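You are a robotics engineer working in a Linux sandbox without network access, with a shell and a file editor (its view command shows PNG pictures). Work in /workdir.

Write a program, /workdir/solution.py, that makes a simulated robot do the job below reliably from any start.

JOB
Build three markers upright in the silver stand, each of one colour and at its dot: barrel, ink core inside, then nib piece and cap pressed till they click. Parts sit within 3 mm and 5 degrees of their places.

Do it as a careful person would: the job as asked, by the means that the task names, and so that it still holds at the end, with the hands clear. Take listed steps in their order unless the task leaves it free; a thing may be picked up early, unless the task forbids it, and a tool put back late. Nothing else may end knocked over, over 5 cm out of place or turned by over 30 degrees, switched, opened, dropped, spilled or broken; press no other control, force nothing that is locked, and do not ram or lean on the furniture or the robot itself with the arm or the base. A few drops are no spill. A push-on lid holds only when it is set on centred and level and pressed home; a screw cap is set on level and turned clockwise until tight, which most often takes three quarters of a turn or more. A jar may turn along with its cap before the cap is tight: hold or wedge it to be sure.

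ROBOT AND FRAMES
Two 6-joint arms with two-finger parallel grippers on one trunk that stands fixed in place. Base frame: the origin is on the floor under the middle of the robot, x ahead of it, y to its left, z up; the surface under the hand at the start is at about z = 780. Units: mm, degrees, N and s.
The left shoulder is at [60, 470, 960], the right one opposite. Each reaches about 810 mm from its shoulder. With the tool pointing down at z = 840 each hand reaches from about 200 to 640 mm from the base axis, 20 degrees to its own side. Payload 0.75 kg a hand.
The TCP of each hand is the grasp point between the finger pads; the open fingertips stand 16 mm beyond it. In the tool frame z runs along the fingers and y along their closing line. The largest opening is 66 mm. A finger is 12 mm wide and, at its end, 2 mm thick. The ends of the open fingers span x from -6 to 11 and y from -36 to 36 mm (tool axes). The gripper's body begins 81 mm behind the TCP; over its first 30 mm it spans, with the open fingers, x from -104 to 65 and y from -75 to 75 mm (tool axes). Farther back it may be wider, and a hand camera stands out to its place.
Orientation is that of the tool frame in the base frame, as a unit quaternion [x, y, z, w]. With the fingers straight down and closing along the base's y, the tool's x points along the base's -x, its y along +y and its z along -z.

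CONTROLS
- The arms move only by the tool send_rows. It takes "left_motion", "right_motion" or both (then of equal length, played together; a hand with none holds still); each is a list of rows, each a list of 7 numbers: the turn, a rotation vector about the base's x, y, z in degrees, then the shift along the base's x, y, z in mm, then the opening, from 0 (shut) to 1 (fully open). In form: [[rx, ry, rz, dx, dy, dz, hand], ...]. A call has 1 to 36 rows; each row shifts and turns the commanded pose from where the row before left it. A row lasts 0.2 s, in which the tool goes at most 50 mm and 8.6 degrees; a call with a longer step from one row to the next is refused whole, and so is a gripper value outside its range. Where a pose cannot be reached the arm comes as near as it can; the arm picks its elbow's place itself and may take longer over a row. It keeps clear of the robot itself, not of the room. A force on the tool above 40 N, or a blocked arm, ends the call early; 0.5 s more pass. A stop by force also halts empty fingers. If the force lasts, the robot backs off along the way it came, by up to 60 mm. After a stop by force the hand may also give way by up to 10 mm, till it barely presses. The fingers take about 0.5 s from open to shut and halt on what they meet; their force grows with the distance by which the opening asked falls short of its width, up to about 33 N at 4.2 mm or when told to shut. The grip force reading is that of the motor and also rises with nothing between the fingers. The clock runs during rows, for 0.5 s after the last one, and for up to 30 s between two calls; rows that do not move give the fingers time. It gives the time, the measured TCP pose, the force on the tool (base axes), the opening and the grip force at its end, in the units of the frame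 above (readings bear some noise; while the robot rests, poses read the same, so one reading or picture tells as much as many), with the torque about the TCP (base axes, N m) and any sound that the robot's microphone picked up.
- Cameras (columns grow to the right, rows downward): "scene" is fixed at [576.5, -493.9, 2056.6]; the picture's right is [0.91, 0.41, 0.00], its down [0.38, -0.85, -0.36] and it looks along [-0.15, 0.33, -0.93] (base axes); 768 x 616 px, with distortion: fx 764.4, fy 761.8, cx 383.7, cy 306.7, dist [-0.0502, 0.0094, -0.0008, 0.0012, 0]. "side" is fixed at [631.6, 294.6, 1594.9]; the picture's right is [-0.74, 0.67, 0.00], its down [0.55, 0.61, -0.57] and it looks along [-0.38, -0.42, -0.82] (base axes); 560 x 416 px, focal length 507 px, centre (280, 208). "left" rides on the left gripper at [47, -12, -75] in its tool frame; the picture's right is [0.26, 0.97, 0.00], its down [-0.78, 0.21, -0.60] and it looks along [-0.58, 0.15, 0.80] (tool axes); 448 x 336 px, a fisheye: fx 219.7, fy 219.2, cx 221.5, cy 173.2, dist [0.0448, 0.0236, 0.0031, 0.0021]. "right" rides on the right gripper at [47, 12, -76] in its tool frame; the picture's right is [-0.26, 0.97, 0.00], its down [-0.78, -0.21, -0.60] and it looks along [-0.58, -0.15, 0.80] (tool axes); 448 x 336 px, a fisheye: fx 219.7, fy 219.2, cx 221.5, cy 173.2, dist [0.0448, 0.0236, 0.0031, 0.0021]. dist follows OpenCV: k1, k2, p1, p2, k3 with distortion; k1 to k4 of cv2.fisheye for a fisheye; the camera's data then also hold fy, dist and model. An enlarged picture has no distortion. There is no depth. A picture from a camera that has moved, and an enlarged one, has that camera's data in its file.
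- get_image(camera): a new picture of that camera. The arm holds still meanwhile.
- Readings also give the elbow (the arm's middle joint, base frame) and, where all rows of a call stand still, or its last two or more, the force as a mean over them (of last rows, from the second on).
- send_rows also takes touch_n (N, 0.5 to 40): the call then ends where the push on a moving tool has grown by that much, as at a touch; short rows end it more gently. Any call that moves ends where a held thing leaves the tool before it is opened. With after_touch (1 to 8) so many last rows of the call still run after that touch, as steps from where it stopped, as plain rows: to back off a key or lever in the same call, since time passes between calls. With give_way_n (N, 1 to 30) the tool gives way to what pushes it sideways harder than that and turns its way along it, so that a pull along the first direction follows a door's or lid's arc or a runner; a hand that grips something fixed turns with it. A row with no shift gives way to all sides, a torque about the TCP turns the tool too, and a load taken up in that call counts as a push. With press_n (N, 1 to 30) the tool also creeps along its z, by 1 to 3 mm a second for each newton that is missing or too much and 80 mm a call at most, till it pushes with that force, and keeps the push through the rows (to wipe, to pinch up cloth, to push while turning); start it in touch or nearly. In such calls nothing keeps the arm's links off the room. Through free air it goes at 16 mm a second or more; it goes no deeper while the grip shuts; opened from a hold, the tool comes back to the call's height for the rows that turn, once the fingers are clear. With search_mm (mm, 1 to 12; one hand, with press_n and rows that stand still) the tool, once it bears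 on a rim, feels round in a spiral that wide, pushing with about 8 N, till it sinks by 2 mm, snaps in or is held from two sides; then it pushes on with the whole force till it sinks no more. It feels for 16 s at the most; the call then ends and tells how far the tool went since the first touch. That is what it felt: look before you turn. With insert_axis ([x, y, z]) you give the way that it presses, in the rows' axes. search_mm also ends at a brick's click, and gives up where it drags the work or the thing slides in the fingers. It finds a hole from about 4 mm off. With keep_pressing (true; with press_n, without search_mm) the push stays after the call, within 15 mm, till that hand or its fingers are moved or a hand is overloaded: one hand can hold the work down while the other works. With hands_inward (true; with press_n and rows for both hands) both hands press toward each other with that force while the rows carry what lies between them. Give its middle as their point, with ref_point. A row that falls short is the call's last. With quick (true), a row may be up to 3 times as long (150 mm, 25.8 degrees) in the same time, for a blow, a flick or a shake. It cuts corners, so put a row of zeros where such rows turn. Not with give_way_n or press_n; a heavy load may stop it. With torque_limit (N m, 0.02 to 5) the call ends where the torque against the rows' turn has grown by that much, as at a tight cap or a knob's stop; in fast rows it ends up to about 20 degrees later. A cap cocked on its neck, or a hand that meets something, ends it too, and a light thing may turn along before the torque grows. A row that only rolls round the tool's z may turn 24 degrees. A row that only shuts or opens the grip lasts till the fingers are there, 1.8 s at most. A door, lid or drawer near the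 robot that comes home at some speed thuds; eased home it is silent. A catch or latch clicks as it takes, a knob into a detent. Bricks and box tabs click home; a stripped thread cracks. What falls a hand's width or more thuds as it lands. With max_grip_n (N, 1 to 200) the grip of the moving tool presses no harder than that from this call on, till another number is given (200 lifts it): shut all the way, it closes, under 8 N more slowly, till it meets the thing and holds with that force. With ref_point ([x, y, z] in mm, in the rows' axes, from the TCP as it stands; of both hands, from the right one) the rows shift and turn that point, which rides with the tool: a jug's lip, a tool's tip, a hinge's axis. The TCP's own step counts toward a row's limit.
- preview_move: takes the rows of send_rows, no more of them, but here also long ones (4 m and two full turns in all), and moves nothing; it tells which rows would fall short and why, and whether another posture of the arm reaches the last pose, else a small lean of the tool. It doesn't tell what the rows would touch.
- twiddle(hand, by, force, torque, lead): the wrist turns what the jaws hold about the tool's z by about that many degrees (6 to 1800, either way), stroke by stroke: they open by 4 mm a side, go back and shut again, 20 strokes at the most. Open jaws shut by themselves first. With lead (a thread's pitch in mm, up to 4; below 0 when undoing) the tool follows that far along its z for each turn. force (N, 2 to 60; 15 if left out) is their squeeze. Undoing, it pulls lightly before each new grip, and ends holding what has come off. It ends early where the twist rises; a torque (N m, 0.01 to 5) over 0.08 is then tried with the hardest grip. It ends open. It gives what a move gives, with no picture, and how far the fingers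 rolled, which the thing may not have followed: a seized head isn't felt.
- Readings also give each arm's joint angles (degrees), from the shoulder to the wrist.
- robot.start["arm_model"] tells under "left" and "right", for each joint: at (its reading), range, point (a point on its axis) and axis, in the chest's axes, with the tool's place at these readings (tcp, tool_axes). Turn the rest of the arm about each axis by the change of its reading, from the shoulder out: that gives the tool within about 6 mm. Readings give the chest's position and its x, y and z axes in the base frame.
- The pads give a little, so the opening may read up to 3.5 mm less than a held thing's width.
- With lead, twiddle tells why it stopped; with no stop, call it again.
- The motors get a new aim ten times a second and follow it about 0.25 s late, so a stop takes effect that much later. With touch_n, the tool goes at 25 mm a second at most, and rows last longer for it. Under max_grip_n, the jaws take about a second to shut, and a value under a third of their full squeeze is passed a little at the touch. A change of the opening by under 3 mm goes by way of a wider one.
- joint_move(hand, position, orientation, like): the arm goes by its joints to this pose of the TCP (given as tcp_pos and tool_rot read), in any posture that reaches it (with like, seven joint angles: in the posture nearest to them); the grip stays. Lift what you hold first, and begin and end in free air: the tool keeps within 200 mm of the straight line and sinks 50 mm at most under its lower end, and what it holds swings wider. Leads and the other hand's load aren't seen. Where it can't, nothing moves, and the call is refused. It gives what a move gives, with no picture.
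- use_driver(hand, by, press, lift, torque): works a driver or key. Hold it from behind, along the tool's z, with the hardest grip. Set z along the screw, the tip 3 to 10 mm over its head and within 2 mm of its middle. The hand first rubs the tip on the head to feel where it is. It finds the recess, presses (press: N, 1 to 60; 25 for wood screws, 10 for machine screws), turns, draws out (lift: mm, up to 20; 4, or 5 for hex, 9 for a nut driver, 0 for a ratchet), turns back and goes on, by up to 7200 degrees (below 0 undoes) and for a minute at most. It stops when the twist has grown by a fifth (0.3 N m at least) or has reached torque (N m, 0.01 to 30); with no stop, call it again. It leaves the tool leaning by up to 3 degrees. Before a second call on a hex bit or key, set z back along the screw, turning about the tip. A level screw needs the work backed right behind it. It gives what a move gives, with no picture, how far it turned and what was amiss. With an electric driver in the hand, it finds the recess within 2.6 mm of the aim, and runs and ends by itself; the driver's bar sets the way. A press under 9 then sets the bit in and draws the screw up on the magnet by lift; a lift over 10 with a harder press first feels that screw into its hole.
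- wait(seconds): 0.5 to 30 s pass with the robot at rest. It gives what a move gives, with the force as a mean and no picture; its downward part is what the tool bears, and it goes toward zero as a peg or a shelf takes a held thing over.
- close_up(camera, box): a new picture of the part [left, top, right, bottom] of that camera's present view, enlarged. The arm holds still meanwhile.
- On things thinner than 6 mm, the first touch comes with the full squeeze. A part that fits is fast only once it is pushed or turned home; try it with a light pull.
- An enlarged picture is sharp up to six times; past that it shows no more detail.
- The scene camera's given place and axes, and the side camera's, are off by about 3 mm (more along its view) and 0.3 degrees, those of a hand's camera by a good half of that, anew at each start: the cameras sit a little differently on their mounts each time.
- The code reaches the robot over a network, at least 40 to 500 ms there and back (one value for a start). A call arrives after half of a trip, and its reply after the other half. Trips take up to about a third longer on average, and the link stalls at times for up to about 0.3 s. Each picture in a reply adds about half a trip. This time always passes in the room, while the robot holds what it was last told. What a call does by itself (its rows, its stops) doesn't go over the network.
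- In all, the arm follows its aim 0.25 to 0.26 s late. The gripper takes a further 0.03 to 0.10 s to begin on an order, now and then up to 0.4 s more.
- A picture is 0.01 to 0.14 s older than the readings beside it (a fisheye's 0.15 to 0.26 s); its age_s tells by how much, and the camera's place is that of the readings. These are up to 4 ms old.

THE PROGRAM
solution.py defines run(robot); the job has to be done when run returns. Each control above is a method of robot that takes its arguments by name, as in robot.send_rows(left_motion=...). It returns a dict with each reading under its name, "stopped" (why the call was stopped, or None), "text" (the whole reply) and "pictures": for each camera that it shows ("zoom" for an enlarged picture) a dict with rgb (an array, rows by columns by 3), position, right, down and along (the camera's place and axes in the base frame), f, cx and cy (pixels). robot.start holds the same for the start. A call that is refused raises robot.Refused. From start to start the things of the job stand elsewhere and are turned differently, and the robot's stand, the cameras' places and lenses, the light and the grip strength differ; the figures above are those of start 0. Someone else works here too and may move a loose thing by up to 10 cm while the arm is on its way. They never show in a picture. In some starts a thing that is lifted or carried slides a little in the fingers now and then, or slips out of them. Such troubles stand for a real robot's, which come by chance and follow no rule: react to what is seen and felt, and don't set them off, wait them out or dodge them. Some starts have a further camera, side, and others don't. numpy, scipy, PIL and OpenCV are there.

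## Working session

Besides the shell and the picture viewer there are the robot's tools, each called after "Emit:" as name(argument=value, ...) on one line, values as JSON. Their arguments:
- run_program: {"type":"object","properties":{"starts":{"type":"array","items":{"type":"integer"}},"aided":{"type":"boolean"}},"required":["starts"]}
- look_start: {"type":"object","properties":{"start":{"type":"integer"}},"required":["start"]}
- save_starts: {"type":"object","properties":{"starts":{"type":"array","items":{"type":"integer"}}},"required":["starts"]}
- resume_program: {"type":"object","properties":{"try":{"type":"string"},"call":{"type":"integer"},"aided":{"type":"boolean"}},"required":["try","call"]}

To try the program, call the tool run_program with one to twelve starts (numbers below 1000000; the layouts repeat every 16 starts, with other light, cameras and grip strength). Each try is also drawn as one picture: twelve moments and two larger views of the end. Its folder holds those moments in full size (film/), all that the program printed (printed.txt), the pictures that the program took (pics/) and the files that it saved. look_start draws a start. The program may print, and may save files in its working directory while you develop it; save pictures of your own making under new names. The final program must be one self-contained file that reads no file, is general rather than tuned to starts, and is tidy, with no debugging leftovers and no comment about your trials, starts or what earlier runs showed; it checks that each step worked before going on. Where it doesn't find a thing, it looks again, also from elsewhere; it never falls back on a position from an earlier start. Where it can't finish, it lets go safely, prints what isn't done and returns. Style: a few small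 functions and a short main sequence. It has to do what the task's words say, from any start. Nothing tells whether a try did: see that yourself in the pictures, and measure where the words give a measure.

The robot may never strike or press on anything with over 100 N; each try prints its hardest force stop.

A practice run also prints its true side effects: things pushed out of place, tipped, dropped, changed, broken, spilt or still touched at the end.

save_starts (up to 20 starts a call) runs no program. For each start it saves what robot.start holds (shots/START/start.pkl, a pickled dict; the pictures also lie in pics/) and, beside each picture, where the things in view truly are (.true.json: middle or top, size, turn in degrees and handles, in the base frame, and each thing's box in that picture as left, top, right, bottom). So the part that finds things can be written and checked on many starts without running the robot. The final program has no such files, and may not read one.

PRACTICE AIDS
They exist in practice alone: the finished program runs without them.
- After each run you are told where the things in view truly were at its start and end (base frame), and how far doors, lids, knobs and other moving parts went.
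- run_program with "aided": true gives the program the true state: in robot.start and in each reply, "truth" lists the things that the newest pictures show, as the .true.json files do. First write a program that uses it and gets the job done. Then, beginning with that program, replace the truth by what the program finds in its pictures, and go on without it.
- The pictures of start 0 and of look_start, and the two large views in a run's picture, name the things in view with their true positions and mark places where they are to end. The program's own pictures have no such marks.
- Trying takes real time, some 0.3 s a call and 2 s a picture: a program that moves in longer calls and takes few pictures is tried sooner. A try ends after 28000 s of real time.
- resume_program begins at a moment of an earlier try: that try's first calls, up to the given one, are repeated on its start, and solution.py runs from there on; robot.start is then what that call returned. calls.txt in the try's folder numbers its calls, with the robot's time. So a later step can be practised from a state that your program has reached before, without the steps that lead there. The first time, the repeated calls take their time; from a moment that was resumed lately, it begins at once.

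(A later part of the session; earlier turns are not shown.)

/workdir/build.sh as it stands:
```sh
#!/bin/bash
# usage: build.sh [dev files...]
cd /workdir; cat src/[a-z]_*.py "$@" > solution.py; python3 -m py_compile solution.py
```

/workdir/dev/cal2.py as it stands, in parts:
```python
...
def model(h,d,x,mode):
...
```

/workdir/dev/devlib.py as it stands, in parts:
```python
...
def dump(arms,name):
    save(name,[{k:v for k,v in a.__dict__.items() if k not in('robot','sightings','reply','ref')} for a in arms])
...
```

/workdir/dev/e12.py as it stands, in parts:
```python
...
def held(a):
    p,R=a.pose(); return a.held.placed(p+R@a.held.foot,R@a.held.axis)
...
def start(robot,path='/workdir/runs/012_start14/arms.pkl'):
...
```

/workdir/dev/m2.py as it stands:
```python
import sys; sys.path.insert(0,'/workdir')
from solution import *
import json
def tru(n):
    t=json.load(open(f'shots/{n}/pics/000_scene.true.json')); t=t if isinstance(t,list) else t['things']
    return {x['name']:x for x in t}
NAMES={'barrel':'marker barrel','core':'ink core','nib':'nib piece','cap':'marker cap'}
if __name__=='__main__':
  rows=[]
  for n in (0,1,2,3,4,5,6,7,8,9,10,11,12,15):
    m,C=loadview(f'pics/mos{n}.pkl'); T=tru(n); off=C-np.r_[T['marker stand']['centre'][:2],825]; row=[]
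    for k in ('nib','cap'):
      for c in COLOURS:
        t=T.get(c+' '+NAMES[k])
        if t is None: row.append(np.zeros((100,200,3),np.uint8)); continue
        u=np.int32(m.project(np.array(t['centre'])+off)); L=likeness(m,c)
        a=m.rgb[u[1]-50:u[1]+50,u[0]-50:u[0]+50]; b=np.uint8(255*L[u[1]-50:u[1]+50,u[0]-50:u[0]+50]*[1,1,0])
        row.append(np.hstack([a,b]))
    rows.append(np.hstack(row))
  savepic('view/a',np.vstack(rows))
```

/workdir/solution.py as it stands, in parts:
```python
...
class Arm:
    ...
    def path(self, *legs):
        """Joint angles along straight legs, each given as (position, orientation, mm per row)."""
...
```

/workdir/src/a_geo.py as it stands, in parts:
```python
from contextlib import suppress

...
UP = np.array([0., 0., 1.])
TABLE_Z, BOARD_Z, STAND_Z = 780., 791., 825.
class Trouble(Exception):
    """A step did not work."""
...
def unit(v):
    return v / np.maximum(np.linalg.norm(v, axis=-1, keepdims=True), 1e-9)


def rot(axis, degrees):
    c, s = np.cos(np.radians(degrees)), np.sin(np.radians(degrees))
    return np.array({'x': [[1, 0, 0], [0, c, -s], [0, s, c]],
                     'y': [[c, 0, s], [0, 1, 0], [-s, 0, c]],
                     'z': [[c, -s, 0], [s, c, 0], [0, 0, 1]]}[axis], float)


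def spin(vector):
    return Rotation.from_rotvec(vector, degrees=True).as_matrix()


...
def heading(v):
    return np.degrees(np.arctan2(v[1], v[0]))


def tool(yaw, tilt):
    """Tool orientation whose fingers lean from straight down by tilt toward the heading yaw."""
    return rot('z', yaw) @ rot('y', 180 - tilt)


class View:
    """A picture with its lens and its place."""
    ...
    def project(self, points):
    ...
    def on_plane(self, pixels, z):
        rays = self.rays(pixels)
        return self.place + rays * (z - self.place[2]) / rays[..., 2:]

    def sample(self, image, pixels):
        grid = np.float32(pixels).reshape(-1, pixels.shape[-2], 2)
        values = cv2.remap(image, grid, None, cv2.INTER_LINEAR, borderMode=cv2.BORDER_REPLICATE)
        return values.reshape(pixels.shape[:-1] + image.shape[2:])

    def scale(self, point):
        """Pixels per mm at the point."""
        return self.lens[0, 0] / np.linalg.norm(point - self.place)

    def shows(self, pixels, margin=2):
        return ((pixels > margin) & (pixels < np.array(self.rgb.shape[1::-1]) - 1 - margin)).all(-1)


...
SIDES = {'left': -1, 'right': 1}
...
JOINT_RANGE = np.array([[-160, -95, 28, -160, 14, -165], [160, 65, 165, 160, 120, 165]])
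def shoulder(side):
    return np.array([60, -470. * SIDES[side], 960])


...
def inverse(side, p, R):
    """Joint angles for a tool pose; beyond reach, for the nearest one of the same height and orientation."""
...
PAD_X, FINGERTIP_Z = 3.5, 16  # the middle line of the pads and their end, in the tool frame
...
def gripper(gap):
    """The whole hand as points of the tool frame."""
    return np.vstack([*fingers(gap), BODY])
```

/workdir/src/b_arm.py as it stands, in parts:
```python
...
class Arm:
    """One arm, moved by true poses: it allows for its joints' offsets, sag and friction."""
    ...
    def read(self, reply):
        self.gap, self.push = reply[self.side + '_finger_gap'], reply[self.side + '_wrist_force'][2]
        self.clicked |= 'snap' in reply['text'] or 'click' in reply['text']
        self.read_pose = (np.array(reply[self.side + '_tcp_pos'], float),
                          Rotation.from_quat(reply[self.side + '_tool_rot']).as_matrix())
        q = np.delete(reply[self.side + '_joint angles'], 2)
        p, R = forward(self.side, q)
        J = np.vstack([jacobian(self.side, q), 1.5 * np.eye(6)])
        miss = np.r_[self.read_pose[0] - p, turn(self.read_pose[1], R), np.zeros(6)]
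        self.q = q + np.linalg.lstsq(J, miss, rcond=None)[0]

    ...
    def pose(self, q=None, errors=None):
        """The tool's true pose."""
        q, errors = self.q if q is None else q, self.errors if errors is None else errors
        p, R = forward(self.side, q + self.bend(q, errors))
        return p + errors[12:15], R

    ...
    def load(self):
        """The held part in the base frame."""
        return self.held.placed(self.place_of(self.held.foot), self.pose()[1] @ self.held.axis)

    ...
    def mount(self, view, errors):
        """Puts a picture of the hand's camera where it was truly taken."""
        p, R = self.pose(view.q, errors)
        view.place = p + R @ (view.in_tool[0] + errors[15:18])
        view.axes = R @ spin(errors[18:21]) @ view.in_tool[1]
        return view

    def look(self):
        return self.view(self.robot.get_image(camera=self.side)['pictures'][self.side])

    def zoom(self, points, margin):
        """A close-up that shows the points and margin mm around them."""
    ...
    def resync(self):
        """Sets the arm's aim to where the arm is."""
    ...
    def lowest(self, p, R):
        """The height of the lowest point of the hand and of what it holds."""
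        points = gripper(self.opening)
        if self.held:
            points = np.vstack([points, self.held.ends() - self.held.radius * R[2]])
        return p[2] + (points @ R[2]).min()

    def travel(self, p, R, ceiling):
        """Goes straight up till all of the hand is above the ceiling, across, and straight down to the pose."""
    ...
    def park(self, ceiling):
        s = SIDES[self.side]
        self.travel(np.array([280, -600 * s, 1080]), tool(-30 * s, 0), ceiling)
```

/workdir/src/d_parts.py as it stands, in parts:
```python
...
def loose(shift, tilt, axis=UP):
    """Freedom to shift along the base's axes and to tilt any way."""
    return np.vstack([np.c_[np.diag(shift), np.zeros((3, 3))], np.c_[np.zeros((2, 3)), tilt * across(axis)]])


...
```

```bash
cd /workdir; sed -i "s/self.clicked |= 'snap' in reply\['text'\] or 'click' in reply\['text'\]/self.clicked |= 'snap' in reply['text']/" src/b_arm.py
git mv 2>/dev/null; rm src/c_stand.py src/d_parts.py src/f_handle.py
cat > src/c_parts.py <<'E'


# ------------------------------------------------------------------- parts

# Hue, its tolerance, and the saturations between which a colour begins, all in log chroma.
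COLOURS = {'red': (-5, 28, .5, .75), 'purple': (55, 35, .15, .35), 'blue': (128, 37, .15, .35)}
TINTED, DARK, PLAIN = range(3)
# Each kind as a stack of cones from its foot up: height and radius at both ends, and the surface.
SHAPES = {
    'barrel': [(0, 5.7, .8, 6.5, TINTED), (.8, 6.5, 50, 6.5, TINTED), (50, 6.5, 72, 6.5, PLAIN),
               (72, 6.5, 100, 6.5, TINTED)],
    'core': [(0, 3.1, 1, 4.1, TINTED), (1, 4.1, 77, 4.1, TINTED), (77, 4.1, 78, 3.1, TINTED)],
    'nib': [(0, 3.4, 1.4, 4.5, DARK), (1.4, 4.5, 10, 4.5, DARK), (10, 6.5, 14, 6.5, TINTED),
            (14, 4.85, 25.8, 4.85, DARK), (25.8, 4.85, 27.3, 3.3, DARK), (27.3, 2.25, 31, 2.2, TINTED),
            (31, 2.2, 37, .6, TINTED)],
    'cap': [(0, 7, 33.8, 7, TINTED), (33.8, 7, 35, 6, TINTED)],
}
SEATS = {'barrel': 0, 'core': 12, 'nib': 90, 'cap': 104}  # height of each part's foot in the marker


def across(axis, first=None):
    """Two unit vectors square to the axis and to each other; the first is level unless it is given."""
    if first is None:
        first = np.cross(UP if abs(axis[2]) < .99 else [0, 1, 0], axis)
    first = unit(first - (first @ axis) * axis)
    return np.array([first, np.cross(axis, first)])


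class Part:
    """A part, or a marker as far as it is built."""

    def __init__(self, kind, colour, foot, axis=UP, shape=None):
        self.kind, self.colour, self.foot, self.axis = kind, colour, np.array(foot, float), axis
        self.shape = shape or SHAPES[kind]
        self.length, self.radius = self.shape[-1][2], max(cone[1] for cone in self.shape)
        self.upright = axis[2] > .9

    def at(self, height):
        return self.foot + np.multiply.outer(height, self.axis)

    def ends(self):
        return self.at([0, self.length])

    def placed(self, foot, axis=None):
        return Part(self.kind, self.colour, foot, self.axis if axis is None else axis, self.shape)

    def turned(self, twist, pivot):
        axis = spin(twist) @ self.axis
        return self.placed(self.at(pivot) - pivot * axis, axis)

    def fitted_with(self, kind):
        """The marker as it looks once a part of this kind is on it."""
        seat, shape = SEATS[kind], self.shape
        if kind == 'cap':
            shape = [cone for cone in shape if cone[0] < seat]
        added = [(z0 + seat, r0, z1 + seat, r1, surface) for z0, r0, z1, r1, surface in SHAPES[kind]]
        return Part('marker', self.colour, self.foot, self.axis, shape + [c for c in added if c[0] >= shape[-1][2]])

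    def cones(self):
        """Each cone as the points of its two rims, with its surface."""
        angles = np.linspace(0, 2 * np.pi, 32, endpoint=False)
        rim = np.c_[np.cos(angles), np.sin(angles)] @ across(self.axis)
        return [(np.vstack([self.at(z0) + r0 * rim, self.at(z1) + r1 * rim]), surface)
                for z0, r0, z1, r1, surface in self.shape]

    def block(self):
        """The room that it takes, as a row for distances()."""
        span = self.length * self.axis[:2]
        top = self.ends()[:, 2].max() + self.radius * np.hypot(*self.axis[:2])
        return [*self.at(self.length / 2)[:2], heading(span), np.hypot(*span) / 2, 0, self.radius, top]


def distances(points, blocks):
    """From each point to each upright block: x, y, heading, half length, half width, corner radius, top."""
    x, y, yaw, length, width, radius, top = np.transpose(blocks)
    flat = (points[:, :1] - x + 1j * (points[:, 1:2] - y)) * np.exp(-1j * np.radians(yaw))

    def outside(a, b):
        return np.hypot(np.maximum(a, 0), np.maximum(b, 0)) + np.minimum(np.maximum(a, b), 0)
    return outside(outside(np.abs(flat.real) - length, np.abs(flat.imag) - width) - radius, points[:, 2:] - top)


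# ----------------------------------------------------------- seeing a part

def likeness(view, colour):
    """For each pixel, how much it looks like each kind of surface of a part of this colour."""
    if colour not in view.cache:
        rgb = cv2.GaussianBlur(np.float32(view.rgb), (0, 0), .8) + 6
        u, v = np.log(rgb[..., 0] / rgb[..., 1]), np.log(rgb[..., 2] / rgb[..., 1])
        hue, tolerance, faint, full = COLOURS[colour]
        off_hue = np.abs(np.degrees(np.arctan2(v, u)) - hue)
        tinted = np.clip((tolerance - off_hue) / 12, 0, 1) * np.clip((np.hypot(u, v) - faint) / (full - faint), 0, 1)
        dark = np.clip((85 - rgb.max(2)) / 35, 0, 1) * (1 - tinted)
        view.cache[colour] = np.float32(np.dstack([tinted, dark, 1 - tinted - dark]))
    return view.cache[colour]


def outline(view, part, others=(), blinds=(), floor=0):
    """Points of the part where the view should show an edge, their normals in it, and the surface inside.

    The others are parts in line with it, the blinds are clouds of points before it, and all below floor is hidden.
    """
    cones = [(points, surface, owner) for owner in (part, *others) for points, surface in owner.cones()]
    cones.sort(key=lambda cone: -abs((cone[0].mean(0) - view.place) @ part.axis))
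    cones += [(points, PLAIN, None) for points in blinds]
    labels, edges = np.zeros(view.rgb.shape[:2], np.uint8), []
    for label, (points, surface, owner) in enumerate(cones, 1):
        pixels = np.clip(view.project(points), -2e4, 2e4)
        hull = cv2.convexHull(np.float32(pixels), returnPoints=False)[:, 0]
        cv2.fillConvexPoly(labels, np.int32(16 * pixels[hull]), label, shift=4)
        if owner is part:
            ring = points[np.r_[hull, hull[0]]]
            walk = np.r_[0, np.cumsum(np.linalg.norm(np.diff(ring, axis=0), axis=1))]
            stops = np.arange(.4, walk[-1], .8)
            edges.append([[np.interp(stops + d, walk, c) for c in ring.T] for d in (0, .1)] + [[0 * stops + label] * 3])
    points, ahead, own = np.concatenate(edges, 2).transpose(0, 2, 1)
    pixels, own = view.project(points), own[:, 0].astype(int)
    normals = unit(view.project(ahead) - pixels)[:, ::-1] * [1, -1]
    sides = np.rint(pixels + 2 * np.array([-normals, normals])).astype(int)
    inner, outer = labels[tuple(np.clip(sides[..., ::-1], 0, np.array(labels.shape) - 1).transpose(2, 0, 1))]
    surfaces = np.array([PLAIN] + [cone[1] for cone in cones])
    keep = (view.shows(pixels, 4) & (points[:, 2] > floor) & (inner <= own) & (outer < own)
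            & (surfaces[outer] != surfaces[own]))
    return points[keep], normals[keep], surfaces[own[keep]]


def contrast(view, part, pixels, normals, surfaces):
    """How much the picture looks like the surface just inside these pixels, and just outside."""
    reach = max(1.5, view.scale(part.foot))
    like = view.sample(likeness(view, part.colour), pixels + reach * np.array([-normals, normals])[:, None])
    return (like * np.eye(3)[surfaces]).sum(-1)


def match(view, part, shifts, **scene):
    """How well the part's outline suits the picture (up to 1) at each of the shifts."""
    points, normals, surfaces = outline(view, part, **scene)
    if len(points) < 15:
        return np.zeros(len(shifts))
    points, normals, surfaces = (a[::len(points) // 100 + 1] for a in (points, normals, surfaces))
    pixels = view.project(points + shifts[:, None])
    inner, outer = contrast(view, part, pixels, normals, surfaces)
    weights = np.where(surfaces == TINTED, 1, .4)
    return ((inner - outer) * view.shows(pixels)) @ weights / weights.sum()


def slide(views, guesses, shifts=np.zeros((1, 3)), **scene):
    """The guess and shift that suit the pictures best: how well they do, and the part there."""
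    scores = np.mean([[match(view, guess, shifts, **scene) for guess in guesses] for view in views], 0)
    best, shift = np.unravel_index(scores.argmax(), scores.shape)
    return scores.max(), guesses[best].placed(guesses[best].foot + shifts[shift])


def find_edges(view, part, width, **scene):
    """The outline's points and normals, with how far out (pixels) and how clearly an edge is seen near each."""
    points, normals, surfaces = outline(view, part, **scene)
    if len(points) < 15:
        return points, normals, 0. * surfaces, 0. * surfaces
    steps = np.linspace(-1, 1, 25) * max(2.5, width * view.scale(part.foot))
    pixels = view.project(points) + steps[:, None, None] * normals
    image = cv2.GaussianBlur(np.float32(view.rgb), (0, 0), max(.7, steps[-1] / 12))
    rise = np.linalg.norm(view.sample(image, pixels + normals) - view.sample(image, pixels - normals), axis=-1)
    inner, outer = contrast(view, part, pixels, normals, surfaces)
    best = np.clip((rise * (.1 + inner) * (1.1 - outer)).argmax(0), 2, 22)
    column, around = np.arange(len(points)), np.array([[-1], [0], [1]])
    best += rise[best + around, column].argmax(0) - 1
    before, peak, after = rise[best + around, column]
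    fraction = np.clip((after - before) / np.maximum(4 * peak - 2 * before - 2 * after, 1e-6), -1, 1)
    clear = np.clip(peak / 25, 0, 1) * np.clip(inner - outer, 0, 1)[best, column] * (peak >= np.maximum(before, after))
    return points, normals, steps[best] + fraction * (steps[1] - steps[0]), clear


def refine(views, start, freedom, pivot, **scene):
    """Fits the part to the edges in the pictures; gives how well it then suits them, and the part.

    Each row of freedom is a shift (mm) and a turn (degrees) about the height pivot by which the pose may be off.
    """
    part, amounts = start, np.zeros(len(freedom))
    for width in (2, 1.2, .7, .5, .5):
        rows = []
        for view in views:
            points, normals, misses, clear = find_edges(view, part, width, **scene)
            motions = freedom[:, None, :3] + np.cross(np.radians(freedom[:, None, 3:]), points - part.at(pivot))
            slopes = 100 * ((view.project(points + motions / 100) - view.project(points)) * normals).sum(-1)
            rows.append(np.c_[np.c_[slopes.T, misses] / max(.5, width * view.scale(part.foot) / 6), clear])
        rows, step = np.vstack(rows), 0 * amounts
        slopes, misses, clear = rows[:, :-2], rows[:, -2], rows[:, -1]
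        for spread in (4, 2, 1, 1):
            weighted = slopes.T * clear / (1 + ((misses - slopes @ step) / spread) ** 2) / 4
            step = np.linalg.solve(weighted @ slopes + np.eye(len(step)), weighted @ misses - amounts)
        amounts = amounts + step
        shift, twist = np.split(amounts @ freedom, 2)
        part = start.placed(start.foot + shift).turned(twist, pivot)
    return slide(views, [part], **scene)


def freedom(shifts, twists=()):
    """Rows for refine() from vectors by which a part may be shifted, and others by which it may be turned."""
    return np.array([[*v, 0, 0, 0] for v in shifts] + [[0, 0, 0, *v] for v in twists], float)


def grid(step, *reaches):
    """Shifts, step mm apart, up to each of the vectors either way."""
    counts = [round(np.linalg.norm(reach) / step) for reach in reaches]
    return np.array(list(product(*(np.linspace(-1, 1, 2 * n + 1) for n in counts)))) @ np.array(reaches, float)
E
sed -i 's/^from contextlib import suppress$/from collections import namedtuple\nfrom contextlib import suppress\nfrom itertools import product/' src/a_geo.py
cat > src/d_bench.py <<'E'


# ------------------------------------------------------------------- bench

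SPOTS = np.array([[x, y, 0.] for x in (-16, 8) for y in (-55, 0, 55)])  # the stand's dots, then their holes
HOLE_DEPTH = 28
# The board, the stand, the holders and the pegs, from the stand's middle: x, y, half length, half width, top.
JIG = [(-15, 0, 100, 250, BOARD_Z), (0, 0, 30, 80, STAND_Z)] + [
    (x, side * y, half, half, top) for y in (118, 170, 222)
    for x, side, half, top in ((40, 1, 13, 813), (40, -1, 11, 813), (-60, 1, 11, 803), (-60, -1, 4.5, 803))]
TABLE, ROBOT_PLATE = [0, 0, 0, 2000, 2000, 0, TABLE_Z], [0, 0, 0, 172, 700, 0, 835]


class Bench:
    """The robot's arms and what it knows of the things before it."""

    def __init__(self, robot):
        self.robot, self.arms = robot, [Arm(robot, side) for side in SIDES]
        self.loose, self.markers = {}, {}
        self.due = {colour: list(SHAPES) for colour in COLOURS}
        self.origin = self.axes = self.holes = self.scene = None

    def point(self, x, y, z):
        """A place given from the stand's middle, at the height z."""
        return self.origin + self.axes @ [x, y, z - STAND_Z]

    def fixtures(self):
        jig = [[*self.point(x, y, top)[:2], heading(self.axes[:, 0]), *halves, 0, top] for x, y, *halves, top in JIG]
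        return [TABLE, *jig, ROBOT_PLATE]

    def parts(self):
        return [*self.loose.values(), *self.markers.values()]

    def blocks(self, but=None):
        return self.fixtures() + [part.block() for part in self.parts() if part is not but]

    def ceiling(self):
        """The height above which a hand is clear of everything."""
        return max([BOARD_Z + 100] + [part.block()[-1] for part in self.parts()]) + 22

    def floor(self, part):
        """The height below which an upright part is hidden in its holder."""
        blocks = np.array(self.fixtures())
        return blocks[distances(part.foot[None] * [1, 1, 0], blocks)[0] < -3, -1].max() + 1 if part.upright else 0

    def park(self):
        for arm in self.arms:
            arm.park(self.ceiling())

    def picture(self, camera, box=None):
        if box is None:
            return View(self.robot.get_image(camera=camera)['pictures'][camera])
        return View(self.robot.close_up(camera=camera, box=[int(v) for v in box])['pictures']['zoom'])


def find_spots(view, centre, half, step=.5):
    """Middles of the dark or coloured discs that could be dots and holes of the stand."""
    ticks = np.arange(-half, half, step)
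    points = centre + np.stack(np.meshgrid(ticks, ticks, 0), -1)[:, :, 0]
    pixels = view.project(points)
    grey = cv2.GaussianBlur(np.float32(view.sample(view.rgb, pixels).min(2) * view.shows(pixels)), (0, 0), 1)
    around = cv2.morphologyEx(grey, cv2.MORPH_CLOSE, np.ones((int(19 / step),) * 2))
    within = cv2.erode(grey, np.ones((int(9 / step),) * 2))
    dark = (2 * grey < around + within) & (grey < .85 * around)
    _, labels, stats, _ = cv2.connectedComponentsWithStats(dark.astype(np.uint8))
    spots = []
    for i, (_, _, width, height, area) in enumerate(stats):
        if 100 < area * step ** 2 < 240 and area > .68 * width * height and .75 < width / height < 1.33:
            spots.append(points[labels == i].mean(0))
    return np.reshape(spots, (-1, 3))


def match_spots(model, spots, slack, degrees):
    """Lays the model onto the spots by a level shift, turn and scale; gives the numbers of those that pair up."""
    m, s = model[:, :2] @ [1, 1j], spots[:, :2] @ [1, 1j]
    best = (np.inf, np.zeros((2, 0), int))
    for a, b in ((0, 2), (3, 5), (0, 1), (1, 2), (3, 4), (4, 5)):
        for i, j in zip(*np.nonzero(np.abs(np.abs((s - s[:, None]) / (m[b] - m[a])) - 1) < slack)):
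            factor = (s[j] - s[i]) / (m[b] - m[a])
            if abs(np.angle(factor, deg=True)) < degrees:
                misses = np.abs(((m - m[a]) * factor + s[i])[:, None] - s)
                near = np.flatnonzero(misses.min(1) < 6)
                cost = np.minimum(misses.min(1), 6).sum()
                best = min(best, (cost, np.array([near, misses.argmin(1)[near]])), key=lambda b: b[0])
    return best[1]


def find_stand(bench):
    """Finds where the stand is and which hole belongs to which colour."""
    bench.scene = bench.picture('scene')
    size = np.array(bench.scene.rgb.shape[1::-1])
    sources = [('scene', np.r_[size * .2, size * .8]), ('scene', None), ('side', None)]
    for camera, box in sources[:2 + ('side' in bench.robot.start['pictures'])]:
        view = bench.picture(camera, box)
        spots = find_spots(view, np.array([430, 0, STAND_Z]), 330, 1.)
        spots = spots[match_spots(SPOTS, spots, .08, 91)[1]]
        if len(spots) < len(SPOTS):
            continue
        tints = np.array([view.sample(likeness(view, colour), view.project(spots))[:, TINTED] for colour in COLOURS])
        if tints[:, :3].sum() < tints[:, 3:].sum():
            spots, tints = spots[::-1], tints[:, ::-1]
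        dots = tints[:, :3].argmax(1)
        if len(set(dots)) == 3:
            bench.axes = rot('z', heading((spots[2::3] - spots[::3]).sum(0)) - 90)
            bench.origin = spots.mean(0) - bench.axes @ SPOTS.mean(0)
            bench.holes = {colour: bench.origin + bench.axes @ SPOTS[3 + dot] for colour, dot in zip(COLOURS, dots)}
            return
    raise Trouble('the stand is not to be seen')


def sight_stand(arm, model):
    """Adds the stand's spots, as the hand's camera sees them now, to the arm's calibration."""
    view, others = arm.look(), arm.sightings
    for half, step, slack, degrees in ((130, .5, .2, 23), (80, .4, .1, 10)):
        spots = find_spots(arm.mount(view, arm.errors), model.mean(0), half, step)
        known, seen = match_spots(model, spots, slack, degrees)
        if len(known) < 5:
            return
        arm.sightings = others + [(view, model[known], view.project(spots[seen]))]
        arm.calibrate()


def calibrate(bench, arm):
    """Learns the arm's errors by looking at the stand from postures as unlike as can be."""
    headings = bearing(arm, bench.origin) + np.arange(-80, 81, 20)
    poses = [look.pose for look in looks(arm, bench.origin, headings, (25, 40, 55), bench.ceiling() + 5)]
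    postures = np.array([inverse(arm.side, *pose) for pose in poses]) * [2, 2, 2, .7, 1, .5]
    novelty = -np.linalg.norm(postures - postures.mean(0), axis=1)
    for count in range(14):
        best = novelty.argmax()
        arm.travel(*poses[best], bench.ceiling() + 5)
        sight_stand(arm, bench.origin + SPOTS @ bench.axes.T)
        if len(arm.sightings) == 7:
            return arm.park(bench.ceiling())
        novelty = np.minimum(novelty if count else np.inf, np.linalg.norm(postures - postures[best], axis=1))
    raise Trouble(f'the {arm.side} hand does not see the stand')
E
cat > src/e_plan.py <<'E'


# ---------------------------------------------------------------- planning

Look = namedtuple('Look', 'cost pose sight')
Plan = namedtuple('Plan', 'cost arm part grasp')
# For each kind: the width that is gripped and how near to its foot the fingertips come; the height in the marker
# at which it meets what guides it; how far it goes in at first, and how far in all.
Step = namedtuple('Step', 'width grip mouth entry depth')
STEPS = {'barrel': Step(13, 70, HOLE_DEPTH, 6, 27), 'core': Step(8, 62, 100, 7, 58),
         'nib': Step(9.7, 15.5, 100, 4.5, 10), 'cap': Step(14, 15, 117, 5, 13)}
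PLAY = 14  # how much wider than a part the fingers open


def bearing(arm, point):
    return heading(point - shoulder(arm.side))


def strain(arm, p, R, stretch=38):
    """How awkward a pose is for the arm; endless where it is out of range."""
    true = inverse(arm.side, p, R)
    q = true - arm.errors[:6]
    if true[2] < stretch or (q < JOINT_RANGE[0]).any() or (q > JOINT_RANGE[1]).any():
        return np.inf
    return (max(0, 68 - q[2]) / 10) ** 2 + (max(0, 30 - q[4]) / 12) ** 2 + (q[3] / 90) ** 2 + (q[5] / 120) ** 2


def crowding(p, R, gap, blocks):
    """How near the hand comes to the blocks; endless where it would touch one."""
    points = gripper(gap)
    margins = .3 + .07 * (FINGERTIP_Z - points[:, 2:])
    room = (distances(p + points @ R.T, blocks) - margins).min(0)
    return np.inf if room.min() < 0 else ((np.maximum(7 - room, 0) / 3) ** 2).sum()


def looks(arm, point, headings, slopes, ceiling, distance=170):
    """Poses above the ceiling from which the hand's camera sees the point, at these headings and slopes."""
    for yaw, slope, off in product(headings, slopes, (20, 35, 50, 62)):
        sight, R = tool(yaw, slope)[:, 2], tool(yaw, slope - off)
        p = point - distance * sight - R @ arm.camera.in_tool[0]
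        p += sight * max(0, ceiling - arm.lowest(p, R)) / sight[2]
        if (cost := strain(arm, p, R) + ((off - 30) / 25) ** 2) < np.inf:
            yield Look(cost, (p, R), sight)


def hidden(look, point, blocks):
    """A cost for blocks that are in, or near, the line of sight."""
    return max(0, 10 - distances(point - np.outer(np.arange(20, 160, 4), look.sight), blocks).min()) / 2


def best_pose(arm, held, part, blocks, ceiling):
    """The cost and the easiest pose of the tool that has a part, lying in the hand as held, at the place of part."""
    in_hand = np.vstack([across(held.axis, np.array([0, 1., 0])), held.axis])
    in_room = np.vstack([across(part.axis), part.axis]).T
    turns = [in_room @ rot('z', degrees) @ in_hand for degrees in range(0, 360, 10 if part.upright else 180)]
    poses = [(part.foot - R @ held.foot, R) for R in turns]
    costs, best = [strain(arm, *pose) for pose in poses], (np.inf, None)
    for i in np.argsort(costs):
        if costs[i] >= best[0]:
            break
        p, R = poses[i]
        lift = max(ceiling - part.foot[2], 50)
        if max(strain(arm, p + share * lift * UP, R, 0) for share in (.3, .6, 1)) < np.inf:
            cost = costs[i] + crowding(p, R, STEPS[part.kind].width + PLAY, blocks)
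            best = min(best, (cost, poses[i]), key=lambda b: b[0])
    return best


def goal_of(bench, part):
    """The part where the hand is to let go of it."""
    step, hole = STEPS[part.kind], bench.holes[part.colour]
    return part.placed(hole + (step.mouth - step.depth - HOLE_DEPTH) * UP, UP)


def grasps(part):
    """Ways in which the part may lie in the hand, each with a cost."""
    for tilt, depth in product(np.arange(-105, 106, 7.5), (8,) if part.upright else (8, 10.5, 13)):
        axis = tool(0, tilt)[2]
        height = STEPS[part.kind].grip + max(0, (depth - FINGERTIP_Z) * axis[2]) + 6 * abs(axis[0])
        cost = (tilt / 60) ** 2 + (max(0, abs(tilt) - 55) / 20) ** 2 + 4 * (tilt < 0) + depth - 8
        yield cost, part.placed([PAD_X, 0, depth] - height * axis, axis)


def plan_transfer(bench, part):
    """The best arm and grasp for taking the part to its marker."""
    best = Plan(np.inf, None, part, None)
    legs = ((part, bench.blocks(but=part)), (goal_of(bench, part), bench.blocks(but=bench.markers.get(part.colour))))
    for (cost, grasp), arm in product(sorted(grasps(part), key=lambda g: g[0]), bench.arms):
        for where, blocks in legs:
            if cost < best.cost:
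                cost += best_pose(arm, grasp, where, blocks, bench.ceiling())[0]
        if cost < best.cost:
            best = Plan(cost, arm, part, grasp)
    return best
E
cat > dev/p1.py <<'E'
import sys,time; sys.path.insert(0,'/workdir'); sys.path.insert(0,'/workdir/dev')
from solution import *
from m2 import tru,NAMES
class R0:
    def __init__(s,n): s.start=pickle.load(open(f'shots/{n}/start.pkl','rb'))
def true_part(t,k,c):
    L=SHAPES[k][-1][2]; tilt=t['tilt']
    ax=UP if tilt<10 else rot('z',t['yaw'])@rot('x',tilt)@UP
    return Part(k,c,np.array(t['centre'])-L/2*ax,ax)
def make(n):
    b=Bench(R0(n)); T={}
    for m in (n,n+16,n+1600,n+160000):
        if os.path.exists(f'shots/{m}'):
            for f in os.listdir(f'shots/{m}/pics'):
                if f.endswith('true.json'):
                    import json; t=json.load(open(f'shots/{m}/pics/'+f)); T.update({x['name']:x for x in (t if isinstance(t,list) else t['things'])})
    b.origin=np.r_[T['marker stand']['centre'][:2],825.]; b.axes=np.eye(3)
    b.holes={c:b.origin+[8,y,0] for c,y in zip(COLOURS,(55,0,-55))}
    for k in SHAPES:
        for c in COLOURS:
            t=T.get(c+' '+NAMES[k])
            if t: b.loose[k,c]=true_part(t,k,c)
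    return b
def describe(b,pl):
    if pl.arm is None: return f'{pl.part.colour} {pl.part.kind} NO PLAN'
    g=pl.grasp; tilt=np.degrees(np.arctan2(-g.axis[0],-g.axis[2]))
    c1,p1=best_pose(pl.arm,g,pl.part,b.blocks(but=pl.part),b.ceiling()); c2,p2=best_pose(pl.arm,g,goal_of(b,pl.part),b.blocks(but=b.markers.get(pl.part.colour)),b.ceiling())
    q1,q2=inverse(pl.arm.side,*p1),inverse(pl.arm.side,*p2)
    return f"{pl.part.colour[:3]} {pl.part.kind[:3]}{'' if pl.part.upright else '*'} {pl.arm.side[0]} t{tilt:.0f} c{pl.cost:.0f} e{q1[2]:.0f}/{q2[2]:.0f} p{q1[4]:.0f}/{q2[4]:.0f} r{q1[3]:.0f}/{q2[3]:.0f}"
if __name__=='__main__':
  for n in range(16):
    b=make(n); t0=time.time(); out=[]
    for k in SHAPES:
        while (ps_:=[plan_transfer(b,p) for (kk,c),p in b.loose.items() if kk==k]):
            pl=min(ps_,key=lambda p:p.cost); c=pl.part.colour
            if pl.cost>6 or not pl.part.upright: out.append(describe(b,pl))
            del b.loose[k,c]
            b.markers[c]=(b.markers.get(c) or Part('barrel',c,b.holes[c]-28*UP)).fitted_with(k)
    print(n,b.origin[:2],f'{time.time()-t0:.0f}s',' | '.join(out),flush=True)
E
./build.sh dev/devlib.py && python3 dev/p1.py
```

```text
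0 [ 465. -150.] 2s red nib* l t75 c16 e107/64 p25/44 r23/-95
1 [ 465. -150.] 2s 
2 [ 415. -100.] 2s 
3 [465.   0.] 2s red nib* l t75 c14 e88/68 p73/79 r-13/-79 | pur cap* r t83 c14 e103/76 p54/66 r5/-97
4 [465. -50.] 2s 
5 [415.   0.] 1s 
6 [415. -50.] 2s 
7 [415.  50.] 1s 
8 [515.  50.] 2s 
9 [365.   0.] 1s 
10 [365. -50.] 2s 
11 [ 415. -150.] 2s blu cap* r t60 c11 e131/70 p45/105 r45/48 | pur cap* r t75 c13 e145/92 p22/86 r-31/-74
12 [515. -50.] 3s blu bar l t68 c8 e66/54 p60/26 r79/-83 | blu cap* r t-75 c16 e129/71 p21/76 r6/80
13 [ 415. -150.] 1s 
14 [465.   0.] 2s 
15 [ 465. -100.] 2s red nib NO PLAN
```

```bash
cd /workdir
cat > src/f_survey.py <<'E'


# ------------------------------------------------------------------ survey

# The heights on each kind at which a patch of its colour has its middle: when it stands, and when it lies.
PATCHES = {'barrel': ((40, 90), (25, 86)), 'core': ((56,), (39,)), 'nib': ((14,), (12,)), 'cap': ((26,), (17.5,))}
X, Y = np.eye(3)[:2]


def scene_mosaic(bench, ahead, aside):
    """Close-ups of the scene camera, joined into one picture of the table about the stand."""
    scene, size = bench.scene, np.array([2 * aside, ahead + 200])
    mosaic = View(dict(rgb=np.zeros((*2 * size[::-1], 3), np.uint8), position=scene.place, right=-bench.axes[:, 1],
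                       down=-bench.axes[:, 0], along=-UP, f=2 * (scene.place[2] - BOARD_Z), cx=0, cy=0))
    mosaic.lens[:2, 2] = -mosaic.project(bench.point(ahead, aside, BOARD_Z))
    points = mosaic.on_plane(np.dstack(np.meshgrid(*map(np.arange, 2 * size))), BOARD_Z)
    for strip in np.array_split(points, 2):
        for tile in np.array_split(strip, 3, axis=1):
            corners = scene.project(tile[[0, 0, -1, -1], [0, -1, 0, -1]])
            box = np.clip([corners.min(0) - 3, corners.max(0) + 3], 0, scene.rgb.shape[1::-1])
            if np.ptp(box, axis=0).min() > 30:
                view = bench.picture('scene', box.ravel())
                pixels = view.project(points)
                shown = view.shows(pixels)
                mosaic.rgb[shown] = view.sample(view.rgb, pixels)[shown]
    return mosaic


def look_at(bench, points, margin, headings=None, slopes=(40, 50)):
    """A close-up of the points by the hand that gets it most easily, or None."""
    middle, blocks = points.mean(0), bench.blocks()
    blocks = [block for block in blocks if distances(middle[None], [block]) > 8]
    options = [(look.cost + hidden(look, middle, blocks) + np.linalg.norm(middle - shoulder(arm.side)) / 100, arm, look)
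               for arm in bench.arms
               for look in looks(arm, middle, headings or bearing(arm, middle) + np.arange(-40, 41, 20), slopes,
                                 bench.ceiling())]
    if not options:
        return None
    _, arm, look = min(options, key=lambda option: option[0])
    bench.clear_way(arm)
    arm.travel(*look.pose, bench.ceiling())
    return arm.zoom(points, margin)


def overviews(bench):
    """Pictures to search in: the scene camera's, then the hands' from several places, then a wider one."""
    bench.park()
    yield scene_mosaic(bench, 170, 400)
    for y, x in product((270, 90, -90, -270), (-70, 70)):
        if view := look_at(bench, bench.point(x, y, BOARD_Z)[None], 130, slopes=(10, 25)):
            yield view
    bench.park()
    yield scene_mosaic(bench, 400, 600)


def patches(bench, view, colour):
    """The pixels of each patch of the colour that is of a part's size, those nearest to the board first."""
    tinted = np.uint8(likeness(view, colour)[..., TINTED] > .5)
    count, labels, stats, middles = cv2.connectedComponentsWithStats(
        cv2.morphologyEx(tinted, cv2.MORPH_CLOSE, np.ones((5, 5))))
    found = []
    for i in range(1, count):
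        place = view.on_plane(middles[i], BOARD_Z)
        area = stats[i, cv2.CC_STAT_AREA] / view.scale(place) ** 2
        if 14 < area < 2000:
            order = max(50, distances(place[None], bench.fixtures()[1:2])[0, 0]), -area
            found.append((order, np.argwhere(labels == i)[:, ::-1]))
    return [pixels for _, pixels in sorted(found, key=lambda patch: patch[0])]


def known(bench, view, pixels, colour):
    """Whether a patch is the colour's dot or belongs to a part that has been found."""
    dot = bench.holes[colour] + bench.axes @ (SPOTS[0] - SPOTS[3])
    lines = [part.at(np.arange(0, part.length, 2)) for part in bench.parts() if part.colour == colour]
    points = np.vstack([dot, *lines])
    return np.linalg.norm(view.project(points) - pixels.mean(0), axis=1).min() < 8 * view.scale(dot)


def guesses(bench, view, pixels, colour):
    """Parts, standing or lying, that could show as this patch."""
    flat = view.on_plane(pixels, BOARD_Z)
    along = np.linalg.svd(flat - flat.mean(0), full_matrices=False)[2][0]
    surfaces = np.array(bench.fixtures()[:3])
    for kind in bench.due[colour]:
        radius, (standing, lying) = Part(kind, colour, UP).radius, PATCHES[kind]
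        ways = [along, -along] + (kind == 'nib') * [np.cross(UP, along), np.cross(along, UP)]
        for level, (height, axis) in product(surfaces[:, -1], [*product(standing, [UP]), *product(lying, ways)]):
            middle = view.on_plane(pixels.mean(0), level + (height if axis is UP else radius))
            edges = distances(middle[None] * [1, 1, 0], surfaces)[0]
            if surfaces[edges < -10, -1].max() <= level <= surfaces[edges < 10, -1].max():
                yield Part(kind, colour, middle - height * axis, axis)


def settle(bench, view, part, shift, height, **scene):
    """Refines the pose of a part at rest, which may be off by about shift mm across and height mm in height."""
    twists = across(part.axis) * ([[.5], [.5]] if part.upright else [[4 * height], [8]])
    return refine([view], part, freedom([shift * X, shift * Y, height * UP], twists), part.length / 2,
                  floor=bench.floor(part), **scene)


def identify(bench, overview, pixels, colour):
    """Finds out with a hand's camera which part a patch is and just how it rests."""
    ranked = sorted((slide([overview], [guess], grid(1, 8 * X, 8 * Y), floor=bench.floor(guess))
                     for guess in guesses(bench, overview, pixels, colour)), key=lambda fit: -fit[0])[:10]
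    if not ranked or ranked[0][0] < .2:
        return None
    view = look_at(bench, np.vstack([guess.ends() for _, guess in ranked[:3]]), 22)
    if view is None:
        return None
    fits = []
    for prior, guess in ranked:
        score, guess = slide([view], [guess], grid(1, 6 * X, 6 * Y), floor=bench.floor(guess))
        if score > .15:
            fits.append((prior, *settle(bench, view, guess, 2, 2)))
    _, score, part = max(fits, key=lambda fit: fit[0] + 3 * fit[1], default=(0, 0, None))
    return part if score > .35 else None


def survey(bench, wanted):
    """Searches till the wanted parts, given by kind and colour, are found or there is nowhere left to look."""
    for view in overviews(bench):
        for colour in COLOURS:
            for pixels in patches(bench, view, colour):
                missing = any(key not in bench.loose for key in wanted if key[1] == colour)
                if missing and not known(bench, view, pixels, colour):
                    if part := identify(bench, view, pixels, colour):
                        bench.loose[part.kind, colour] = part
        if all(key in bench.loose for key in wanted):
            return
E
python3 - <<'E'
s=open('/workdir/src/d_bench.py').read()
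s=s.replace('''    def park(self):
        for arm in self.arms:
            arm.park(self.ceiling())
''','''    def other(self, arm):
        return self.arms[arm is self.arms[0]]

    def clear_way(self, arm):
        self.other(arm).park(self.ceiling())

    def park(self):
        for arm in self.arms:
            arm.park(self.ceiling())
''')
s=s.replace("""        if len(arm.sightings) == 7:
            return arm.park(bench.ceiling())""","""        if len(arm.sightings) == 7:
            return""").replace('''    headings = bearing(arm, bench.origin) + np.arange(-80, 81, 20)
''','''    bench.clear_way(arm)
    headings = bearing(arm, bench.origin) + np.arange(-80, 81, 20)
''')
open('/workdir/src/d_bench.py','w').write(s)
s=open('/workdir/src/b_arm.py').read()
s=s.replace('''        s = SIDES[self.side]
        self.travel(np.array([280, -600 * s, 1080]), tool(-30 * s, 0), ceiling)
''','''        s = SIDES[self.side]
        place = np.array([280, -600 * s, 1080])
        if np.linalg.norm(self.pose()[0] - place) > 40:
            self.travel(place, tool(-30 * s, 0), ceiling)
''')
open('/workdir/src/b_arm.py','w').write(s)
E
cat > dev/log.py <<'E'


# ---- development logger (not part of the final program)
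import pickle,os,time
np.set_printoptions(precision=2, suppress=True, linewidth=200)
_T0=time.time(); _S=dict(calls=0,pics=0,n=0,t=0,rows=0)
def log(*a):
    with open('log.txt','a') as f: print(f"[{_S['calls']+_S['pics']} t{_S['t']:.0f} r{time.time()-_T0:.0f}]",*a,file=f)
def save(name,*o): pickle.dump([{**x.__dict__,"cache":{}} if isinstance(x,View) else x for x in o],open(name+'.pkl','wb'))
def loadview(path):
    o=pickle.load(open(path,'rb')); v=View.__new__(View); v.__dict__.update(o[0]); v.cache={}; return v,*o[1:]
def savepic(name,rgb): cv2.imwrite(name+'.png',rgb[...,::-1])
def ps(p): return None if p is None else f'{p.colour} {p.kind} foot {p.foot} '+(f'lean {np.degrees(p.axis[:2])}' if p.upright else f'mid {p.at(p.length/2)} axis {p.axis}')
def overlay(v,parts,scale=1.5,**scene):
    im=cv2.resize(v.rgb,None,fx=scale,fy=scale,interpolation=cv2.INTER_CUBIC)[...,::-1].copy()
    for p in parts:
        P,N,E,S=find_edges(v,p,.5,**scene)
        for u,e,s in zip(v.project(P),E,S):
            cv2.circle(im,tuple(np.int32((u+.5)*scale*16-8)),14,(0,255,0) if s>.2 and abs(e)<1 else (0,255,255) if s>.2 else (255,0,255),-1,cv2.LINE_AA,4)
    for b in scene.get('blinds',()): cv2.polylines(im,[np.int32(cv2.convexHull(np.float32(v.project(b)*scale)))],True,(255,255,0))
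    return im
def pack(x):
    if isinstance(x,View): return {'__':'View',**{k:v for k,v in x.__dict__.items()},'cache':{}}
    if isinstance(x,Part): return {'__':'Part',**x.__dict__}
    if isinstance(x,dict): return {k:pack(v) for k,v in x.items()}
    if isinstance(x,(list,tuple)): return (list if isinstance(x,list) else tuple)(pack(v) for v in x)
    return x
def unpack(x):
    if isinstance(x,dict) and '__' in x:
        c=globals()[x['__']]; o=c.__new__(c); o.__dict__.update({k:v for k,v in x.items() if k!='__'}); return o
    if isinstance(x,dict): return {k:unpack(v) for k,v in x.items()}
    if isinstance(x,(list,tuple)): return type(x)(unpack(v) for v in x)
    return x
def keep(name,*o): pickle.dump(pack(o),open(name+'.pkl','wb'))
def fetch(path): return unpack(pickle.load(open(path,'rb')))
def bench_state(b): return dict({k:v for k,v in b.__dict__.items() if k not in('robot','arms')},arms=[{k:(v if k!='sightings' else []) for k,v in a.__dict__.items() if k!='robot'} for a in b.arms])
def bench_from(robot,st):
    b=Bench.__new__(Bench); b.__dict__.update(st); b.robot=robot; b.arms=[]
    for d in st['arms']:
        a=Arm.__new__(Arm); a.__dict__.update(d); a.robot=robot; b.arms.append(a)
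    return b
def tag():
    _S['n']+=1; return '%03d'%_S['n']
class Spy:
    def __init__(s,robot): s._r=robot; s.start=robot.start; s.Refused=robot.Refused
    def __getattr__(s,name):
        f=getattr(s._r,name)
        def call(**k):
            try: r=f(**k)
            except s.Refused as e: log('REFUSED',name,str(e)[:300]); raise
            pic=name in('get_image','close_up'); _S['pics' if pic else 'calls']+=1; _S['t']=r.get('t',_S['t'])
            if r.get('truth'): _S['truth']={t['name']:t for t in r['truth']}
            if not pic:
                _S['reply']=r
                extra=[l for l in r['text'].split('\n') if l and not l.startswith(('left_','right_','chest','t:'))]
                if r['stopped'] or extra: log('   !',name,r['stopped'] or '',*[e[:200] for e in extra])
            return r
        return call
def true_of(p):
    n={'barrel':'marker barrel','marker':'marker barrel','core':'ink core','nib':'nib piece','cap':'marker cap'}[p.kind]; t=_S.get('truth',{}).get(p.colour+' '+n)
    return f"TRUE {t['centre']} tilt {t.get('tilt')}" if t else ''
def wrap(name,after=None,before=None,owner=None):
    space=owner.__dict__ if owner else globals()
    if name not in space: return
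    f=space[name]
    def g(*a,**k):
        c=before(*a,**k) if before else None
        try: r=f(*a,**k)
        except Trouble as e:
            log('TROUBLE in',name,':',e); raise
        if after: after(r,c,*a,**k)
        return r
    setattr(owner,name,g) if owner else space.__setitem__(name,g)
_FITS=[]
def _refine(r,c,views,start,fr,pivot,**scene): _FITS.append((r,views,start,fr,pivot,scene))
wrap('refine',_refine)
def show_fits(label,fits):
    t=tag(); keep(f'f{t}_{label}',fits); views=fits[0][1]
    for (s,p),vs,start,fr,pv,sc in fits: log('   fit',t,label,f'{s:.2f}',ps(p),'moved',p.foot-start.foot,true_of(p))
    ims=[]
    for v in {id(v):v for f in fits for v in f[1]}.values():
        im=None
        for (s,p),vs,start,fr,pv,sc in fits:
            if any(v is w for w in vs):
                o=overlay(v,[p],**sc); base=overlay(v,[]); im=o if im is None else np.where((o!=base).any(2)[...,None],o,im)
        ims.append(im)
    cv2.imwrite(f'o{t}_{label}.jpg',np.hstack(ims))
def _identify(r,c,bench,ov,pixels,colour):
    fits=sorted(_FITS[c:],key=lambda f:-f[0][0]); log('identify',colour,ov.on_plane(pixels.mean(0),800)[:2],len(pixels),'->',ps(r),'| others',[(f[0][1].kind,f[0][1].upright,round(float(f[0][0]),2)) for f in fits[:5]])
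    if fits:
        show_fits('id',[f for f in fits if f[0][1] is r][:1] or fits[:1]); keep('id%03d'%_S['n'],fits[0][1][0],pixels,colour)
wrap('identify',_identify,lambda *a:len(_FITS))
def _mosaic(r,c,bench,*a): t=tag(); keep('mos'+t,r,bench_state(bench)); cv2.imwrite(f'mos{t}.jpg',r.rgb[...,::-1]); log('mosaic',t)
wrap('scene_mosaic',_mosaic)
wrap('find_stand',lambda r,c,b:log('stand',b.origin,heading(b.axes[:,0]),b.holes))
wrap('calibrate',lambda r,c,b,a:log('cal',a.side,a.errors,[round(float(np.std(a.mount(v,a.errors).project(P)-u)),2) for v,P,u in a.sightings]))
wrap('survey',lambda r,c,b,w:(log('survey done, missing',[k for k in w if k not in b.loose]),keep('state%03d'%(_S['calls']+_S['pics']),bench_state(b))))
E
cat > dev/e14.py <<'E'
def run(robot):
    robot=Spy(robot); bench=Bench(robot)
    for arm in bench.arms: arm.resync()
    bench.park(); find_stand(bench)
    for arm in bench.arms: calibrate(bench,arm)
    survey(bench,list(product(SHAPES,COLOURS)))
    for p in list(bench.loose.values()):
        if p.kind=='cap' and not p.upright:
            for d in (0,180):
              for sl in (35,50):
                v=look_at(bench,p.ends(),8,[heading(p.axis)+d+e for e in (-30,-15,0,15,30)],(sl,))
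                if v: t=tag(); keep('end'+t,v,p); savepic('end'+t,v.rgb); log('end',t,d,sl,unit(p.at(17)-v.place),p.axis)
    bench.park(); log('end'); print(_S['calls'],_S['pics'],time.time()-_T0)
E
./build.sh dev/log.py dev/e14.py
```

```text
(no output)
```

Emit:
run_program(starts=[3], aided=true)

```text
start 3: the program ran to its end; ended at 277 s after 90 calls; force stops 0; side effects: none; picture: runs/025_start3/film.png
truly, at the start (base frame, mm): red marker barrel middle [505.0, 170.0, 841.0], turned -90.0 degrees; red ink core middle [505.0, -222.0, 830.0], turned -90.0 degrees; purple marker barrel middle [505.0, 222.0, 841.0], turned -90.0 degrees; purple ink core middle [505.0, -118.0, 830.0], turned -90.0 degrees; blue marker barrel middle [505.0, 118.0, 841.0], turned -90.0 degrees; blue ink core middle [505.0, -170.0, 830.0], turned -90.0 degrees; red nib piece middle [435.0, 306.0, 786.0], turned 23.0 degrees; red marker cap middle [328.0, -133.0, 798.0], turned 1.0 degrees; purple nib piece middle [364.0, 109.0, 809.0], turned -105.0 degrees; purple marker cap middle [332.0, -179.0, 787.0], turned 91.0 degrees; blue nib piece middle [445.0, 196.0, 809.0], turned -68.0 degrees; blue marker cap middle [320.0, -202.0, 798.0], turned 91.0 degrees; marker stand middle [465.0, 0.0, 808.0], turned -90.0 degrees; marker parts board middle [450.0, 0.0, 796.0], turned -90.0 degrees; dark green fine tip cap middle [659.0, 222.0, 787.0], turned 54.0 degrees; dark green marker middle [722.0, 178.0, 787.0], turned -126.0 degrees
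truly, at the end (base frame, mm): red marker barrel middle [505.0, 170.0, 841.0], turned -90.0 degrees; red ink core middle [505.0, -222.0, 830.0], turned -90.0 degrees; purple marker barrel middle [505.0, 222.0, 841.0], turned -90.0 degrees; purple ink core middle [505.0, -118.0, 830.0], turned -90.0 degrees; blue marker barrel middle [505.0, 118.0, 841.0], turned -90.0 degrees; blue ink core middle [505.0, -170.0, 830.0], turned -90.0 degrees; red nib piece middle [435.0, 306.0, 786.0], turned 23.0 degrees; red marker cap middle [328.0, -133.0, 798.0], turned 1.0 degrees; purple nib piece middle [364.0, 109.0, 809.0], turned -105.0 degrees; purple marker cap middle [332.0, -179.0, 787.0], turned 91.0 degrees; blue nib piece middle [445.0, 196.0, 809.0], turned -68.0 degrees; blue marker cap middle [320.0, -202.0, 798.0], turned 91.0 degrees; spray button middle [630.0, 575.0, 892.0], slid to -0.0 (shut 0.0, open 6.0); stamp cleaner spray middle [630.0, 575.0, 830.0], turned -90.0 degrees
truly, parts that move: spray button slides from 0 (shut) to 6 (open) mm: -0 at the start, -0 to -0 on the way, -0 at the end
49 41 299.7650775909424
```

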